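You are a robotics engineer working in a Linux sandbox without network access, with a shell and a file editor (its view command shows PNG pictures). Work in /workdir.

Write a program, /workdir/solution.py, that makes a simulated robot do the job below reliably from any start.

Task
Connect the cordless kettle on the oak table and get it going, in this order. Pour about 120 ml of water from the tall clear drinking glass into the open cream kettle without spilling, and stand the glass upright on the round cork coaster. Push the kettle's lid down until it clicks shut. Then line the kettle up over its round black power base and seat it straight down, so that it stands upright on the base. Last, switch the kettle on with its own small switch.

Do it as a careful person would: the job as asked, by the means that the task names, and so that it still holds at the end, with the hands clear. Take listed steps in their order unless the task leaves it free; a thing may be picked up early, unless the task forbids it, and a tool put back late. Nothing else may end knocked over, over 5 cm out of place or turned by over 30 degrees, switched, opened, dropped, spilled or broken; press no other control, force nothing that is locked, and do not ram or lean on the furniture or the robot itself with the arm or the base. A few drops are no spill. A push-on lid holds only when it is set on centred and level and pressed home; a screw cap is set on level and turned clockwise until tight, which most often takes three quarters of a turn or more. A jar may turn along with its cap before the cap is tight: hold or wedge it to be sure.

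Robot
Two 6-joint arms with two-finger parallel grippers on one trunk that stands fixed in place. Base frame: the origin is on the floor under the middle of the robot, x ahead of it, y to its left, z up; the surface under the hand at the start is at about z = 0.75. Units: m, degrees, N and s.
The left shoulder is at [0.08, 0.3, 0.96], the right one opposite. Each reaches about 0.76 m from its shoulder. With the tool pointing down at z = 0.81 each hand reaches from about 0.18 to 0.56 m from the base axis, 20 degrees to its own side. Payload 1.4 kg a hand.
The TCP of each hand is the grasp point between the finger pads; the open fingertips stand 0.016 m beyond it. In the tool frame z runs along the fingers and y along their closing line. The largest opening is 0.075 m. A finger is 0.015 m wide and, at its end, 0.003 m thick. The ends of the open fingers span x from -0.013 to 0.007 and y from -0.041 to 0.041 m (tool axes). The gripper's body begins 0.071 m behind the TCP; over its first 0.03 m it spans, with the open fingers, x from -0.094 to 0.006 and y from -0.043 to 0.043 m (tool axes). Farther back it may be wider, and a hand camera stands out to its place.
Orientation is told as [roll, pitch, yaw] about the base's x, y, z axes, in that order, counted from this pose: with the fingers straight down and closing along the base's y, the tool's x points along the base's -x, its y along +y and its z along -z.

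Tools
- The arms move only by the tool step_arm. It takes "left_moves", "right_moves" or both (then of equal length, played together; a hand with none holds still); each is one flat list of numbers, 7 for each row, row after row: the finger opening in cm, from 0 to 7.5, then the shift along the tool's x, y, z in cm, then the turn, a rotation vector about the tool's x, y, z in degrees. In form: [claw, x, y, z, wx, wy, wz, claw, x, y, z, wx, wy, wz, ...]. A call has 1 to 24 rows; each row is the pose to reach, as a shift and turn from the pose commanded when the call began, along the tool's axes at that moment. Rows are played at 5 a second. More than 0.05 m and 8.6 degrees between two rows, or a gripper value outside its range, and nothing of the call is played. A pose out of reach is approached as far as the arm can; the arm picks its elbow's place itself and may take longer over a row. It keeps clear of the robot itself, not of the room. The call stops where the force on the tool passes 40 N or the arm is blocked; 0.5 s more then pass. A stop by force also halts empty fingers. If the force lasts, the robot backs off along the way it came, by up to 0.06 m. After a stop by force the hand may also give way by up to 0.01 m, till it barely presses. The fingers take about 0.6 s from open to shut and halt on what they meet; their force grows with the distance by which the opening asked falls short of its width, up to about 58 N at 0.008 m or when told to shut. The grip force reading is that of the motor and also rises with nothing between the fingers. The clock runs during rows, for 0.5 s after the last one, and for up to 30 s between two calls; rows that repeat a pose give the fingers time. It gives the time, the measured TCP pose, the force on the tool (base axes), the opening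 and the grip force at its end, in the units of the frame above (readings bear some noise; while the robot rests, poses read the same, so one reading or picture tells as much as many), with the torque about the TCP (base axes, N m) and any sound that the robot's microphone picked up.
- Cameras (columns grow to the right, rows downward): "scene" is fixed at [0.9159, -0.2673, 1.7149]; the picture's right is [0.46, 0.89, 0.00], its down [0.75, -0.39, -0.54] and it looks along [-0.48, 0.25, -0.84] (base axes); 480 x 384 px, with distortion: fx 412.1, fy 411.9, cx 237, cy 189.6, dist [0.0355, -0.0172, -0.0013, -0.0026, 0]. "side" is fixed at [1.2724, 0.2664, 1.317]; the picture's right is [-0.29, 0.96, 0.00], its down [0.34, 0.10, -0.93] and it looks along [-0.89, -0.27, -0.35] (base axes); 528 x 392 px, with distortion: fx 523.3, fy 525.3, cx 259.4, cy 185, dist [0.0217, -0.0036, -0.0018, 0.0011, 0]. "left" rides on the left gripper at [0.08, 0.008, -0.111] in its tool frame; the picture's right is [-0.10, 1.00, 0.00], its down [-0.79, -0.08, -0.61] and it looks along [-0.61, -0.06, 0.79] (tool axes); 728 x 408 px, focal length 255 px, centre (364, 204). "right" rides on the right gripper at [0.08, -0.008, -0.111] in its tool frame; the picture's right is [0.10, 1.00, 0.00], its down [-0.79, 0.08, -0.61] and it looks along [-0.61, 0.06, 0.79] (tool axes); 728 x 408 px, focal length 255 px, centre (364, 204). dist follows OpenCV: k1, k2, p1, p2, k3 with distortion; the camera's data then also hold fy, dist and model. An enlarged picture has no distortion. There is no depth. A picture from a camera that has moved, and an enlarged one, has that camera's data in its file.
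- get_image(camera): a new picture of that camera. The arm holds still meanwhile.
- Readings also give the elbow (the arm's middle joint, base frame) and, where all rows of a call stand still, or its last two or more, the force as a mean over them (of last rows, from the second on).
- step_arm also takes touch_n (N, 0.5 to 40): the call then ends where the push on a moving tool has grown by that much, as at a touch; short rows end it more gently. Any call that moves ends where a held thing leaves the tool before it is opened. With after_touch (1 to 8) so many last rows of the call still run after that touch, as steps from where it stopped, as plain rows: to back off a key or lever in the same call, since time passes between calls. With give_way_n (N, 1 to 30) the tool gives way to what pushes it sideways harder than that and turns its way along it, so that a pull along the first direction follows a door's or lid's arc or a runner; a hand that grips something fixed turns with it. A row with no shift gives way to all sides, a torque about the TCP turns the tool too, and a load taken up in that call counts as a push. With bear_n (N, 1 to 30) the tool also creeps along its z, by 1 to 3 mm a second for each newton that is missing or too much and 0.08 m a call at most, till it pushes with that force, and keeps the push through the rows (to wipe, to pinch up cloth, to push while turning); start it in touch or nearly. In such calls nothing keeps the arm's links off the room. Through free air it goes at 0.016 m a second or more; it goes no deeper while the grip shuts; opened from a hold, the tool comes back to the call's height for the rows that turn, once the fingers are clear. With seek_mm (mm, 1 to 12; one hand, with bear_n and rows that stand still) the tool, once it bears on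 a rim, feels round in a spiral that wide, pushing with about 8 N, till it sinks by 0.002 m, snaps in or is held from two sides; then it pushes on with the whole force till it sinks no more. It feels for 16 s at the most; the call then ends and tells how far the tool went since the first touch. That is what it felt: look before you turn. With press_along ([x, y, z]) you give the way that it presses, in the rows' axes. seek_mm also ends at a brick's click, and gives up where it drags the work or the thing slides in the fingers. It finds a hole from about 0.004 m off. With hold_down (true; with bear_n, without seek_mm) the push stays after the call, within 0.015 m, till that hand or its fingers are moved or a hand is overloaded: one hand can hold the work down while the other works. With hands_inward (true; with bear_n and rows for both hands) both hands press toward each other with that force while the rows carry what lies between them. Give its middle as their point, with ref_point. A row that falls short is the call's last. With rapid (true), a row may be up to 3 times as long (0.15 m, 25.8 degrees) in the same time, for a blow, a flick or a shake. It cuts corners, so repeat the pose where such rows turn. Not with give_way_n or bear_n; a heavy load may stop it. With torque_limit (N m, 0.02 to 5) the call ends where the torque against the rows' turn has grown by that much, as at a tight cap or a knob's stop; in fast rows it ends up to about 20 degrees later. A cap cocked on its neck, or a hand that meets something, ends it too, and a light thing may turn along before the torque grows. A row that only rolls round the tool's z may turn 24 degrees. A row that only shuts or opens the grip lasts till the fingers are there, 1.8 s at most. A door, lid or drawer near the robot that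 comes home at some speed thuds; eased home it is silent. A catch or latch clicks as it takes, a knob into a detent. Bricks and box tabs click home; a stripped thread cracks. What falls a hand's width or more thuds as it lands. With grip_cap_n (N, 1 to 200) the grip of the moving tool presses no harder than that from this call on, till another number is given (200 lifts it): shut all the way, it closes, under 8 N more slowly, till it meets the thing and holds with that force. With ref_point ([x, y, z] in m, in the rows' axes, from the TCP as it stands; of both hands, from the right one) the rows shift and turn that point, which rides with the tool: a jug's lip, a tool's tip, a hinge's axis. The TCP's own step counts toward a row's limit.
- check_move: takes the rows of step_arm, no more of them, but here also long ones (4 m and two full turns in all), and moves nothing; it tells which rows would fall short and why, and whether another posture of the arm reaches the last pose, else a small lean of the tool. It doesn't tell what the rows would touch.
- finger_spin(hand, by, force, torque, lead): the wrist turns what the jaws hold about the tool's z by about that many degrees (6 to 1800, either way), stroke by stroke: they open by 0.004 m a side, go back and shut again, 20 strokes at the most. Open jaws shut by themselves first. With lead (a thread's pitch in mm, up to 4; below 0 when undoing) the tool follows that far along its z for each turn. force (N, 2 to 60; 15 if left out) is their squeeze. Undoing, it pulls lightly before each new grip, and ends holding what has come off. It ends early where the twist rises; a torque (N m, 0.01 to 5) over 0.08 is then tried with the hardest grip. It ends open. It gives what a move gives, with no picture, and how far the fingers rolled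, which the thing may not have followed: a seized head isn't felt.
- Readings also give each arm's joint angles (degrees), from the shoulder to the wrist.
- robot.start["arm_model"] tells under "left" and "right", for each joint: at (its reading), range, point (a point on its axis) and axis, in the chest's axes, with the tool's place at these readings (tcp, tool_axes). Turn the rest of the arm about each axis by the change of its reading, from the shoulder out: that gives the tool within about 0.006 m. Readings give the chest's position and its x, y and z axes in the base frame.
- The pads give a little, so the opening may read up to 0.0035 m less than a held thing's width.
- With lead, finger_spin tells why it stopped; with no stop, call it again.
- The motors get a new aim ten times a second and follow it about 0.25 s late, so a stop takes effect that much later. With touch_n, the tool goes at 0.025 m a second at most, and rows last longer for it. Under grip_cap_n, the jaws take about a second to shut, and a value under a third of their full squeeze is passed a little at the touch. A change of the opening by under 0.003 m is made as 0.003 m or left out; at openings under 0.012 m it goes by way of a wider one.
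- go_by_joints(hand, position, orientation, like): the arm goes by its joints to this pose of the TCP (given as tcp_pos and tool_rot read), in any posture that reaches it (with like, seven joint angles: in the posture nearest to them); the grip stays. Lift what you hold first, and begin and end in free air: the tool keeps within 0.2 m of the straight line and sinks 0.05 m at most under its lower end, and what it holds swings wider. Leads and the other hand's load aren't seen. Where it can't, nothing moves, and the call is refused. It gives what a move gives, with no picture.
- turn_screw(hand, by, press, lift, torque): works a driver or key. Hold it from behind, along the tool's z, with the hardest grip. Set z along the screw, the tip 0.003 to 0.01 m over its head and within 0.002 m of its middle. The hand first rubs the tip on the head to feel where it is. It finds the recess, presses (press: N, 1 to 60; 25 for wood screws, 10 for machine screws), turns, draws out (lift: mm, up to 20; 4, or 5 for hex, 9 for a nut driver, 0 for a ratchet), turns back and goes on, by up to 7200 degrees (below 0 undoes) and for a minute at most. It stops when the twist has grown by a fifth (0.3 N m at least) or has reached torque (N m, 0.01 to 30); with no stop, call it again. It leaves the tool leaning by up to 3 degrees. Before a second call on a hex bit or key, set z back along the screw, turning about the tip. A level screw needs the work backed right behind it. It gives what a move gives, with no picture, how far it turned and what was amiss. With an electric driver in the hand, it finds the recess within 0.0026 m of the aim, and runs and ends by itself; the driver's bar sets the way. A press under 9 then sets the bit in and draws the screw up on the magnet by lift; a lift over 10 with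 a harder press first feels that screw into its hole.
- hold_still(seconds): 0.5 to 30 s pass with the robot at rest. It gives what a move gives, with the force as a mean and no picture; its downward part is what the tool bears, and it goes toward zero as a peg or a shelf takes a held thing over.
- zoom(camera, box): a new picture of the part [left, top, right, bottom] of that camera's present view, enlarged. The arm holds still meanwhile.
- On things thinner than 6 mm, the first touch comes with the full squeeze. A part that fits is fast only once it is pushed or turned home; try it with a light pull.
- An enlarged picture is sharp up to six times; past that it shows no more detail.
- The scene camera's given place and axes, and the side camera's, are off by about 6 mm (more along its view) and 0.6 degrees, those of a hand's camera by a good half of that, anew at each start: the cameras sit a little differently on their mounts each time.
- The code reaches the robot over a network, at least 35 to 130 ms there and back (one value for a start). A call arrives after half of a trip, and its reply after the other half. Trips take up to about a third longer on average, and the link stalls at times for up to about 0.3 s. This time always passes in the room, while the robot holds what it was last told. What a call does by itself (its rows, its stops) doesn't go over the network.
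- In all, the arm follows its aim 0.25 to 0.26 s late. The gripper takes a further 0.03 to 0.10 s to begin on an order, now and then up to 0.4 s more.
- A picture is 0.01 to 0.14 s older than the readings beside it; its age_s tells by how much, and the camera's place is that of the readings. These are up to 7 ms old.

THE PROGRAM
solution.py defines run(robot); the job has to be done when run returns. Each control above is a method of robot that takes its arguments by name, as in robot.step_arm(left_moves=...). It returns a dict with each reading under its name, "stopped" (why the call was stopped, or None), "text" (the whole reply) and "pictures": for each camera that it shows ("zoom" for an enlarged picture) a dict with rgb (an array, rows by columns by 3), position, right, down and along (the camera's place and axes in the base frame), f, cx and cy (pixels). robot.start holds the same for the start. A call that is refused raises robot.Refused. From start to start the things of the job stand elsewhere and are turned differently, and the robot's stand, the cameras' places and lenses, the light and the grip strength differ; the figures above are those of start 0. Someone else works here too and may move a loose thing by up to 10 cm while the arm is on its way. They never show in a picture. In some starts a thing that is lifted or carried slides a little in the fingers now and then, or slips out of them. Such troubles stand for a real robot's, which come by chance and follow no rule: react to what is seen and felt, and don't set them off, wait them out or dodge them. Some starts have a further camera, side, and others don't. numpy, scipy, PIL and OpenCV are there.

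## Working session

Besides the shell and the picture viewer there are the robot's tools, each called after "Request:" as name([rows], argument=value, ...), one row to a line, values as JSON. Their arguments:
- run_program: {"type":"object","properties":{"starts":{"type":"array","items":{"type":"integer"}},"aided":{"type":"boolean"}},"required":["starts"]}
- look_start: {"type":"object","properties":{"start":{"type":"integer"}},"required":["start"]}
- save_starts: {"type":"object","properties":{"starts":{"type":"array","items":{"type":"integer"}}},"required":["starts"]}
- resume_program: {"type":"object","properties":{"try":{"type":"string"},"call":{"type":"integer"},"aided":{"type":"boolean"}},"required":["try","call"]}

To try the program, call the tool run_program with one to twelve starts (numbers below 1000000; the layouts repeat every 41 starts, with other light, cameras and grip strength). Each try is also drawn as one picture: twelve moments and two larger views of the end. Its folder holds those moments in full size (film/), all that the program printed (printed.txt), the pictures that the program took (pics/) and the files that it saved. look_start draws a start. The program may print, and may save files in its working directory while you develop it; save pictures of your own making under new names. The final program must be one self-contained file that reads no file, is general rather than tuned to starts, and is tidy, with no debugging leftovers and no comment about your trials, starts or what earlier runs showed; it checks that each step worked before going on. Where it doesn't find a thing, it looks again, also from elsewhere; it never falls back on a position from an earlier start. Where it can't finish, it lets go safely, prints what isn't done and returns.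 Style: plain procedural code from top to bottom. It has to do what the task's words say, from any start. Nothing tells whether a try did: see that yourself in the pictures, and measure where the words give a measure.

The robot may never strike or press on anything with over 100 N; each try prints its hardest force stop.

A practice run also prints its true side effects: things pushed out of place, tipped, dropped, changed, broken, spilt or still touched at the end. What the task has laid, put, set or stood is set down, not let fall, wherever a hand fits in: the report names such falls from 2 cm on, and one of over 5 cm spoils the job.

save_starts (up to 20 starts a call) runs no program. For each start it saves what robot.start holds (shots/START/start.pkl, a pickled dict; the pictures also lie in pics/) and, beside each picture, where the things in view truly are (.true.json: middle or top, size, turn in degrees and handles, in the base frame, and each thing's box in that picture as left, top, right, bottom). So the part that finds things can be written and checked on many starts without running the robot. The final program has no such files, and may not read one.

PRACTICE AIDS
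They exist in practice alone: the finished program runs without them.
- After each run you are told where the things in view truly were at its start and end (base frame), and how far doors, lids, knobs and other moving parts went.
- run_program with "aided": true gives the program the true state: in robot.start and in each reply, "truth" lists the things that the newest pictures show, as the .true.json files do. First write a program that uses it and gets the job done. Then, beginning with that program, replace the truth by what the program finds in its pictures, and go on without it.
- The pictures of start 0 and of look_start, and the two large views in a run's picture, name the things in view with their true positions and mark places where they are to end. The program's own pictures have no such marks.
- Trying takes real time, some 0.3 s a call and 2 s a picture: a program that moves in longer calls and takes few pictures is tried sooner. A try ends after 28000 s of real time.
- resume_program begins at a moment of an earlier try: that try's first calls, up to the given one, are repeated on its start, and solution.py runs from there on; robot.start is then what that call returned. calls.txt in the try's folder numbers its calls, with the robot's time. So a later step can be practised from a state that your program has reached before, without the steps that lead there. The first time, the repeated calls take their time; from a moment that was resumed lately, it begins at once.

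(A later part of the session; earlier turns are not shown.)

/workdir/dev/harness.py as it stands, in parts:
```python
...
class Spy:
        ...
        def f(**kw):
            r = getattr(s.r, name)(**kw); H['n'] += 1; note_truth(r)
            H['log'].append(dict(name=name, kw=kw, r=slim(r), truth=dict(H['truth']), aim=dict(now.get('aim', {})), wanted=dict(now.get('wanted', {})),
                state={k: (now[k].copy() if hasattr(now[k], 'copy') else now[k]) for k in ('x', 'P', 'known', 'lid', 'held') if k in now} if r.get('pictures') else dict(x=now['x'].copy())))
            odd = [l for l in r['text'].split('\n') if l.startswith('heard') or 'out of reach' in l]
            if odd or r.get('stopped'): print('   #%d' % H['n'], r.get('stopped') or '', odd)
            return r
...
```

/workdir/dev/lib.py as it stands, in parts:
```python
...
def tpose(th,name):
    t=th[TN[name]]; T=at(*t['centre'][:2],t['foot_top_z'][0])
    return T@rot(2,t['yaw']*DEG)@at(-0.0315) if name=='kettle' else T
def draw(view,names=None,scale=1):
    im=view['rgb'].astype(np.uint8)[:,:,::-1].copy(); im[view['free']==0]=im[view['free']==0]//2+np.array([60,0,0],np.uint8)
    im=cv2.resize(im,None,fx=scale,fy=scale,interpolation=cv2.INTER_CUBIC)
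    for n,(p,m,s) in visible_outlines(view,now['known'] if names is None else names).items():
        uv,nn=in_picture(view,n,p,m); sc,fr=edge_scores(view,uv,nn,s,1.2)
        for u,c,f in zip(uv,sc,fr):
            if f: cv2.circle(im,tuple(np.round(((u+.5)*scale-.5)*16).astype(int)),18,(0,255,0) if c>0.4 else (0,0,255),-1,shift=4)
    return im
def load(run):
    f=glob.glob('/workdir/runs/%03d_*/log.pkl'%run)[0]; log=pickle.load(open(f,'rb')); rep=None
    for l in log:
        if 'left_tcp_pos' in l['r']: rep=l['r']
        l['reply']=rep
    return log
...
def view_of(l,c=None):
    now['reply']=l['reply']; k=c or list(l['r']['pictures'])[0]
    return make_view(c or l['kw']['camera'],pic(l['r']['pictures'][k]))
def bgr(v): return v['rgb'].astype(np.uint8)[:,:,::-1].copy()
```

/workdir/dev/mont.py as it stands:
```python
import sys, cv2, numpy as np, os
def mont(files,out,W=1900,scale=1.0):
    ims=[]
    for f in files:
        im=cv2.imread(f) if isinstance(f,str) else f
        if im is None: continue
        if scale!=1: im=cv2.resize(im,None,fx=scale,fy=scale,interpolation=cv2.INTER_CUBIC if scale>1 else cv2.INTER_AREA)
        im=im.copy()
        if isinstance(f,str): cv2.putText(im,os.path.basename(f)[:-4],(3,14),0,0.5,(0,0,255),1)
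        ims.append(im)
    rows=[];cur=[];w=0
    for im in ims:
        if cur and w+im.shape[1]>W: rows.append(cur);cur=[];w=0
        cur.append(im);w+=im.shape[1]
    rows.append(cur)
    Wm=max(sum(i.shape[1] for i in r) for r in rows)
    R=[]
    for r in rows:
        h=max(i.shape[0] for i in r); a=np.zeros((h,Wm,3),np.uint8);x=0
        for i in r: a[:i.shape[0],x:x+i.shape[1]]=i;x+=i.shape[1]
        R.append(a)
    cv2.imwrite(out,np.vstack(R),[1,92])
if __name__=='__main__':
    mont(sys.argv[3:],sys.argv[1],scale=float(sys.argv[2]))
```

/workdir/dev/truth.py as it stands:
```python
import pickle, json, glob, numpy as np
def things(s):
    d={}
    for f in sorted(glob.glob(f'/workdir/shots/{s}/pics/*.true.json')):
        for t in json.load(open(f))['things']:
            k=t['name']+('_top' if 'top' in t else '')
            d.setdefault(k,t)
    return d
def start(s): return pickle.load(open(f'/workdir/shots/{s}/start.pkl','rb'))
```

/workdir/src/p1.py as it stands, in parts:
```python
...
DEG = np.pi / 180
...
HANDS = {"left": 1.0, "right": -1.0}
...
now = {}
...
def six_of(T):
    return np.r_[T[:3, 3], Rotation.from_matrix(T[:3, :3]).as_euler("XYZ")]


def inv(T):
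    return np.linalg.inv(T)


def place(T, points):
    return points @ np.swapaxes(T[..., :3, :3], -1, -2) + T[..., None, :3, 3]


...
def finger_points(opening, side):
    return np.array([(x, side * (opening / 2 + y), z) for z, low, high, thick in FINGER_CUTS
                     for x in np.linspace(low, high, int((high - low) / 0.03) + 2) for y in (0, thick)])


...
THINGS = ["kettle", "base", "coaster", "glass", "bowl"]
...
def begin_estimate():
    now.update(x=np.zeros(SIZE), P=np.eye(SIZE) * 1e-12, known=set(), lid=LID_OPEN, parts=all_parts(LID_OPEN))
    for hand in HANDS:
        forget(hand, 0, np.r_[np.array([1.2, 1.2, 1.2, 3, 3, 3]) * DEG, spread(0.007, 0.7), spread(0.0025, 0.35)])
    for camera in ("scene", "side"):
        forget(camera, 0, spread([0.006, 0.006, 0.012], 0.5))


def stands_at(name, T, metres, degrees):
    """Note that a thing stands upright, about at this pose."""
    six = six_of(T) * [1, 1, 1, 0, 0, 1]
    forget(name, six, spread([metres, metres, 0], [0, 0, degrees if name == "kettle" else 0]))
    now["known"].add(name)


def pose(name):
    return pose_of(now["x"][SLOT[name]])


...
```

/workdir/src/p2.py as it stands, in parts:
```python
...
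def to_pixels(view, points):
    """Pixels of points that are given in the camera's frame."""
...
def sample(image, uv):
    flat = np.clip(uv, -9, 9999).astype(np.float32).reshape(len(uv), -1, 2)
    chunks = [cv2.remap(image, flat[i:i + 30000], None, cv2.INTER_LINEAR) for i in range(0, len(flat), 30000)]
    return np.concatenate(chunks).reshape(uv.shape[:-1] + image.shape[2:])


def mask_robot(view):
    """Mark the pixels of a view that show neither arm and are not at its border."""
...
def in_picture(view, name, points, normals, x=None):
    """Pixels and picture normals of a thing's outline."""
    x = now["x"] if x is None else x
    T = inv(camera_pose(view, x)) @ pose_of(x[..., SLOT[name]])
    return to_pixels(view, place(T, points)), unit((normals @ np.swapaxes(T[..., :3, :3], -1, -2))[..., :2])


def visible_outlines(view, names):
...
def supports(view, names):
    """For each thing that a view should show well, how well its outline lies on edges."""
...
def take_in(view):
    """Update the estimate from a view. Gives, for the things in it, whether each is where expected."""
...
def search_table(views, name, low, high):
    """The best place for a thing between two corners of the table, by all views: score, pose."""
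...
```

```bash
cd /workdir/dev; python3 - <<'E'
s=open('lib.py').read()
s=s.replace("def load(run):\n    f=glob.glob('/workdir/runs/%03d_*/log.pkl'%run)[0]","def load(run,s='*'):\n    f=glob.glob('/workdir/runs/%03d_start%s/log.pkl'%(run,s))[0]")
s+='''
def runs(run): return sorted(int(f.split('start')[1].split('/')[0]) for f in glob.glob('/workdir/runs/%03d_start*/log.pkl'%run))
def err(th,n,T):
    E=inv(tpose(th,n))@T; return np.linalg.norm(E[:2,3])*1000,six_of(E)[5]/DEG
'''
open('lib.py','w').write(s)
E
cat > td.py <<'E'
from lib import *
REG={'kettle':((0.3,-0.22),(0.72,0.22)),'base':((0.27,0.1),(0.72,0.5)),'bowl':((0.25,-0.5),(0.65,-0.15)),'coaster':((0.35,-0.46),(0.8,0.0)),'glass':((0.22,-0.42),(0.68,0.02))}
for s in map(int,sys.argv[1:]):
    log=load(16,s); th=things(s); now['reply']=log[0]['r']; begin_estimate()
    V=[view_of(l) for l in log[1:] if l['r'].get('pictures')]
    for v in V: mask_robot(v)
    for v,tag in zip(V,range(99)):
        if v['camera'] in HANDS or tag>5: continue
        out='%2d %d %-5s'%(s,tag,v['camera']); t0=time.time()
        for n in (['kettle','base'] if tag%2 else ['coaster','bowl','glass']):
            sc,T=search_table([v],n,*REG[n]); e,y=err(th,n,T)
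            out+=' | %s %.2f e%3.0f'%(n[:4],sc,e)+(' y%4.0f'%y if n=='kettle' else '')+('!' if e>30 else ' ')
        print(out,'%.0fs'%(time.time()-t0),flush=True)
E
(python3 td.py 1 4 5 9 12 15 > o1.txt &  python3 td.py 17 19 20 22 32 38 > o2.txt; wait); cat o1.txt o2.txt | sort -k2,2 -s
```

```text
 1 2 side  | coas 0.51 e 11  | bowl 0.16 e277! | glas 0.33 e441! 0s
 4 2 side  | coas 0.45 e  4  | bowl 0.53 e  5  | glas 0.43 e  7  0s
 5 2 side  | coas 0.48 e 11  | bowl 0.44 e  6  | glas 0.48 e 14  0s
 9 2 scene | coas 0.55 e220! | bowl 0.61 e 11  | glas 0.54 e 12  0s
12 2 side  | coas 0.48 e 11  | bowl 0.33 e 19  | glas 0.45 e 22  0s
15 2 scene | coas 0.53 e 11  | bowl 0.53 e 12  | glas 0.49 e  8  0s
17 2 scene | coas 0.51 e 10  | bowl 0.54 e  9  | glas 0.53 e  8  0s
19 2 scene | coas 0.61 e192! | bowl 0.62 e 17  | glas 0.51 e 15  0s
20 2 scene | coas 0.56 e174! | bowl 0.61 e  7  | glas 0.60 e 11  0s
22 2 side  | coas 0.50 e  6  | bowl 0.21 e 62! | glas 0.44 e 26  0s
32 2 side  | coas 0.44 e 23  | bowl 0.29 e 12  | glas 0.49 e 31! 0s
38 2 scene | coas 0.56 e269! | bowl 0.61 e 31! | glas 0.49 e 33! 0s
 1 3 side  | kett 0.44 e 10 y   0  | base 0.54 e 10  4s
 4 3 side  | kett 0.45 e  9 y   5  | base 0.56 e  5  5s
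 5 3 side  | kett 0.43 e 38 y   8! | base 0.64 e 29  5s
 9 3 scene | kett 0.55 e 17 y   3  | base 0.67 e 15  5s
12 3 side  | kett 0.52 e  6 y   0  | base 0.63 e  4  5s
15 3 scene | kett 0.50 e  7 y  -6  | base 0.47 e  7  5s
17 3 scene | kett 0.48 e 10 y  -5  | base 0.58 e 10  4s
19 3 scene | kett 0.38 e 17 y  70  | base 0.56 e 13  4s
20 3 scene | kett 0.36 e 18 y   7  | base 0.67 e  9  4s
22 3 side  | kett 0.41 e  6 y  -6  | base 0.64 e  2  5s
32 3 side  | kett 0.43 e 33 y  -5! | base 0.59 e 50! 5s
38 3 scene | kett 0.56 e 28 y  -0  | base 0.64 e 31! 4s
 1 4 scene | coas 0.52 e  1  | bowl 0.55 e  2  | glas 0.44 e  5  0s
 4 4 scene | coas 0.50 e205! | bowl 0.51 e  5  | glas 0.58 e  0  0s
 5 4 scene | coas 0.48 e  6  | bowl 0.27 e  3  | glas 0.46 e  4  0s
 9 4 side  | coas 0.46 e 10  | bowl 0.33 e 19  | glas 0.40 e 31! 0s
12 4 scene | coas 0.61 e147! | bowl 0.61 e 17  | glas 0.50 e 18  0s
15 4 side  | coas 0.48 e  4  | bowl 0.48 e  6  | glas 0.56 e  4  0s
17 4 side  | coas 0.52 e  9  | bowl 0.27 e 30  | glas 0.52 e 98! 0s
19 4 side  | coas 0.51 e  3  | bowl 0.39 e  1  | glas 0.48 e  4  0s
20 4 side  | coas 0.34 e  4  | bowl 0.41 e  7  | glas 0.47 e  7  0s
22 4 scene | coas 0.47 e 19  | bowl 0.54 e 22  | glas 0.48 e 20  0s
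32 4 scene | coas 0.53 e173! | bowl 0.58 e 11  | glas 0.62 e 11  0s
38 4 side  | coas 0.48 e  9  | bowl 0.22 e 13  | glas 0.51 e 13  0s
 1 5 scene | kett 0.45 e  7 y   0  | base 0.43 e  9  4s
 4 5 scene | kett 0.45 e  9 y   5  | base 0.54 e  8  4s
 5 5 scene | kett 0.36 e  4 y  68  | base 0.61 e  8  5s
 9 5 side  | kett 0.59 e 10 y   3  | base 0.39 e  7  5s
12 5 scene | kett 0.54 e 14 y   0  | base 0.49 e 21  5s
15 5 side  | kett 0.35 e  7 y  -6  | base 0.48 e  9  5s
17 5 side  | kett 0.47 e 12 y  -5  | base 0.62 e  4  5s
19 5 side  | kett 0.44 e  6 y  -5  | base 0.60 e  9  5s
20 5 side  | kett 0.43 e  7 y -98  | base 0.66 e  8  5s
22 5 scene | kett 0.46 e 20 y  24  | base 0.44 e 21  5s
32 5 scene | kett 0.46 e 12 y  -5  | base 0.63 e 18  5s
38 5 side  | kett 0.49 e  4 y  -0  | base 0.63 e  8  5s
```

```bash
cd /workdir/dev; cat > te.py <<'E'
from lib import *
D={}
for s in map(int,sys.argv[2:]):
    log=load(16,s); th=things(s); now['reply']=log[0]['r']; begin_estimate()
    V=[view_of(l) for l in log[1:] if l['r'].get('pictures')]
    for n in THINGS: stands_at(n,tpose(th,n),0.012,4)
    order=[i for i,v in enumerate(V) if v['camera'] not in HANDS]+[i for i,v in enumerate(V) if v['camera'] in HANDS]
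    out='%2d'%s; t0=time.time(); ims=[]
    for i in order:
        v=V[i]; r=take_in(v); sp=supports(v,now['known'])
        out+=' %s:'%v['camera'][:2]+''.join((n[0] if n!='bowl' else 'w').upper() if r[n] else '(%s%.0f)'%(n[0] if n!='bowl' else 'w',100*sp.get(n,0)) for n in THINGS if n in r)
        if v['camera'] in HANDS: ims.append(draw(v,scale=0.85))
        for n,(p,m,sh) in visible_outlines(v,[n for n in r if r[n]]).items():
            uv,nn=in_picture(v,n,p,m); fr=sample(v['free'],uv[:,None])[:,0]>0
            t=sample(v['tone'],(uv-2.5*nn)[:,None])[:,0]; med=np.median(v['tone'][v['free']>0],0)
            for k in set(sh): D.setdefault((n,k),[]).append(np.c_[t,t-med][fr&(sh==k)])
    print(out,'| err',[round(err(th,n,pose(n))[0]) for n in THINGS],'%.0f'%err(th,'kettle',pose('kettle'))[1],'%.0fs'%(time.time()-t0),flush=True)
    mont(ims,'../v/h%d.jpg'%s)
pickle.dump(D,open('D%s.pkl'%sys.argv[1],'wb'))
E
export OMP_NUM_THREADS=1 OPENBLAS_NUM_THREADS=1; (python3 te.py a 1 4 5 9 12 15 > o1.txt &  python3 te.py b 17 19 20 22 32 38 > o2.txt; wait); cat o1.txt o2.txt; python3 -c "
import pickle,numpy as np
np.set_printoptions(precision=2,suppress=True,linewidth=200)
A,B=[pickle.load(open('D%s.pkl'%k,'rb')) for k in 'ab']
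for k in A:
    X=np.vstack(A[k]+B[k]); print(k[0],k[1],len(X),*[np.percentile(X[:,j],[3,20,50,80,97]) for j in (0,1,3)])
"
```

```text
 1 si:KC si:KB sc:KCGW sc:K(b27)CGW sc:KCGW sc:K(b26)CGW le:KB(g25)(w11) ri:KBCG ri:KBCG le:KBGW ri:KBCG ri:KBCG | err [5, 5, 5, 7, 8] -0 6s
 4 si:KBCGW si:KBG sc:KBCGW sc:KBG sc:KBCGW sc:KBG le:KB(w8) ri:KBC(g10)W ri:KBC(g7)W le:KBC(g18)(w3) ri:KBC(g11)W ri:KBC(g6)W | err [3, 3, 3, 9, 2] -0 7s
 5 si:KBCGW si:KBG sc:KBC(g-3) sc:KB(g-5) sc:KBC(g-3) sc:KB(g-5) le:KB(g3)(w0) ri:KBC(g16)W ri:KBC(g17)W le:KBC(g19)(w11) ri:KBC(g11)W ri:KBC(g15)W | err [2, 2, 2, 26, 3] 0 7s
 9 sc:KBCGW sc:KBG si:KBCGW si:KBGW sc:KBCGW sc:KBG le:KBG(w1) ri:KBCGW ri:KBCGW le:KBCG(w-2) ri:KBCGW ri:KBCGW | err [4, 5, 10, 2, 1] 0 4s
12 si:KCGW si:KBCG sc:KCGW sc:KB sc:KCGW sc:KB le:KB(g20)(w20) ri:KBCGW ri:KBCGW le:KBCG(w21) ri:KBCGW ri:KBCGW | err [4, 3, 4, 6, 3] 0 5s
15 sc:KCGW sc:KBG si:KCGW si:KB sc:KCGW sc:KBG le:KBCG(w25) ri:KBCGW ri:KBCGW le:KBCG(w22) ri:KBCGW ri:KBCGW | err [4, 5, 5, 4, 3] -0 5s
17 sc:KCGW sc:KBCGW si:KCG(w18) si:KBCG(w17) sc:KCGW sc:KBCGW le:KBCG(w21) ri:KBCGW ri:KBCGW le:KBCG(w27) ri:KBCGW ri:KBCGW | err [1, 2, 2, 3, 2] 0 6s
19 sc:KCGW sc:KBG si:KCGW si:KBCG sc:KCGW sc:KBG le:KB(g30)(w19) ri:KBCGW ri:KBCGW le:KBCG(w26) ri:KBCGW ri:KBCGW | err [0, 1, 3, 1, 2] -0 6s
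20 sc:KBCGW sc:KB si:(k35)CGW si:(k38)B sc:KBCGW sc:KB le:KBG(w18) ri:KBCGW ri:KBCGW le:KBCGW ri:KBCGW ri:KBCGW | err [3, 2, 3, 4, 3] 0 5s
22 si:KCG(w6) si:KBCG(w3) sc:KBCGW sc:KBG sc:KBCGW sc:KBG le:KBCG(w7) ri:KBCGW ri:KBCGW le:KBCG(w7) ri:KBCGW ri:KB(c23)G(w23) | err [3, 2, 9, 3, 5] -0 6s
32 si:KBCG(w31) si:KBG sc:KBCGW sc:KB sc:KBCGW sc:KB le:KB(g20)(w22) ri:KBCGW ri:KBCGW le:KB(g25)(w15) ri:KBCGW ri:KBCGW | err [1, 2, 1, 2, 1] -0 6s
38 sc:KCGW sc:KBCG si:KCG(w17) si:KBCG sc:KCGW sc:KBCG le:KBCG(w13) ri:KBCGW ri:KBCGW le:KBCGW ri:KBCGW ri:KBCGW | err [3, 4, 3, 4, 3] 0 4s
coaster 1 5621 [4.42 4.94 5.1  5.22 5.34] [0.5  0.68 0.8  0.94 1.2 ] [-0.71 -0.21 -0.06  0.08  0.2 ]
kettle 0 20905 [3.59 3.91 4.15 4.48 5.32] [-0.05  0.08  0.25  0.43  0.65] [-1.59 -1.25 -1.   -0.67  0.17]
kettle 1 11584 [4.56 5.   5.22 5.4  5.54] [0.07 0.18 0.28 0.38 0.51] [-0.53 -0.17  0.07  0.24  0.4 ]
kettle 4 3190 [3.18 3.57 3.87 4.15 4.6 ] [-0.12 -0.03  0.07  0.17  0.29] [-1.99 -1.55 -1.27 -1.   -0.57]
base 0 9795 [3.6  3.84 4.06 4.25 4.64] [-0.08  0.03  0.15  0.39  0.56] [-1.57 -1.32 -1.11 -0.92 -0.53]
bowl 2 4101 [4.78 5.11 5.46 5.58 5.62] [-0.06  0.    0.09  0.25  0.47] [-0.36 -0.04  0.3   0.43  0.53]
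glass 3 11641 [4.46 4.93 5.11 5.25 5.44] [0.02 0.2  0.39 0.56 0.81] [-0.66 -0.2  -0.04  0.09  0.26]
```

View /workdir/v/h5.jpg

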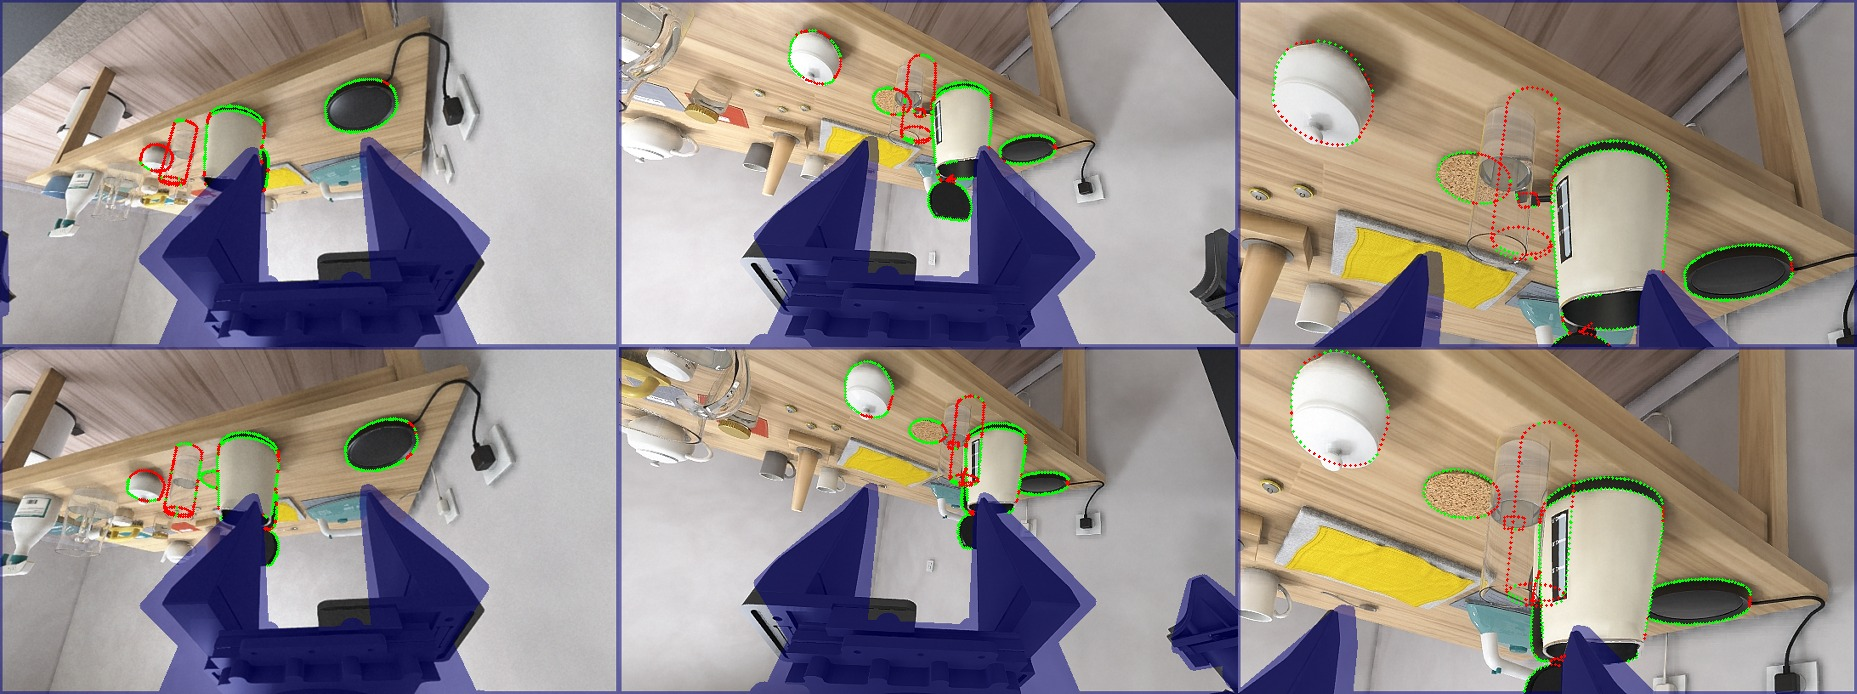

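```bash
cd /workdir/dev; cat > tf.py <<'E'
from lib import *
ims=[]
for s in (1,4,5,9,12,15):
    log=load(16,s); now['reply']=log[0]['r']; begin_estimate()
    for l in [l for l in log[1:] if l['name']=='get_image'][:2]:
        v=view_of(l); im=cv2.resize(bgr(v),None,fx=3,fy=3,interpolation=cv2.INTER_CUBIC); w=v['openings'][v['camera']]
        for side in (-1,1):
            uv=to_pixels(v,place(inv(v['mount']),finger_points(w,side)))
            for u in uv: cv2.circle(im,tuple(np.round((u+.5)*3-.5).astype(int)),2,(0,0,255),-1)
        ims.append(im[420:900,780:1400])
print(v['mount'])
mont(ims,'../v/a.jpg',W=1900)
E
python3 tf.py
```

```text
[[ 0.097 -0.786 -0.61   0.079]
 [ 0.995  0.077  0.059 -0.008]
 [ 0.001 -0.613  0.79  -0.111]
 [ 0.     0.     0.     1.   ]]
```

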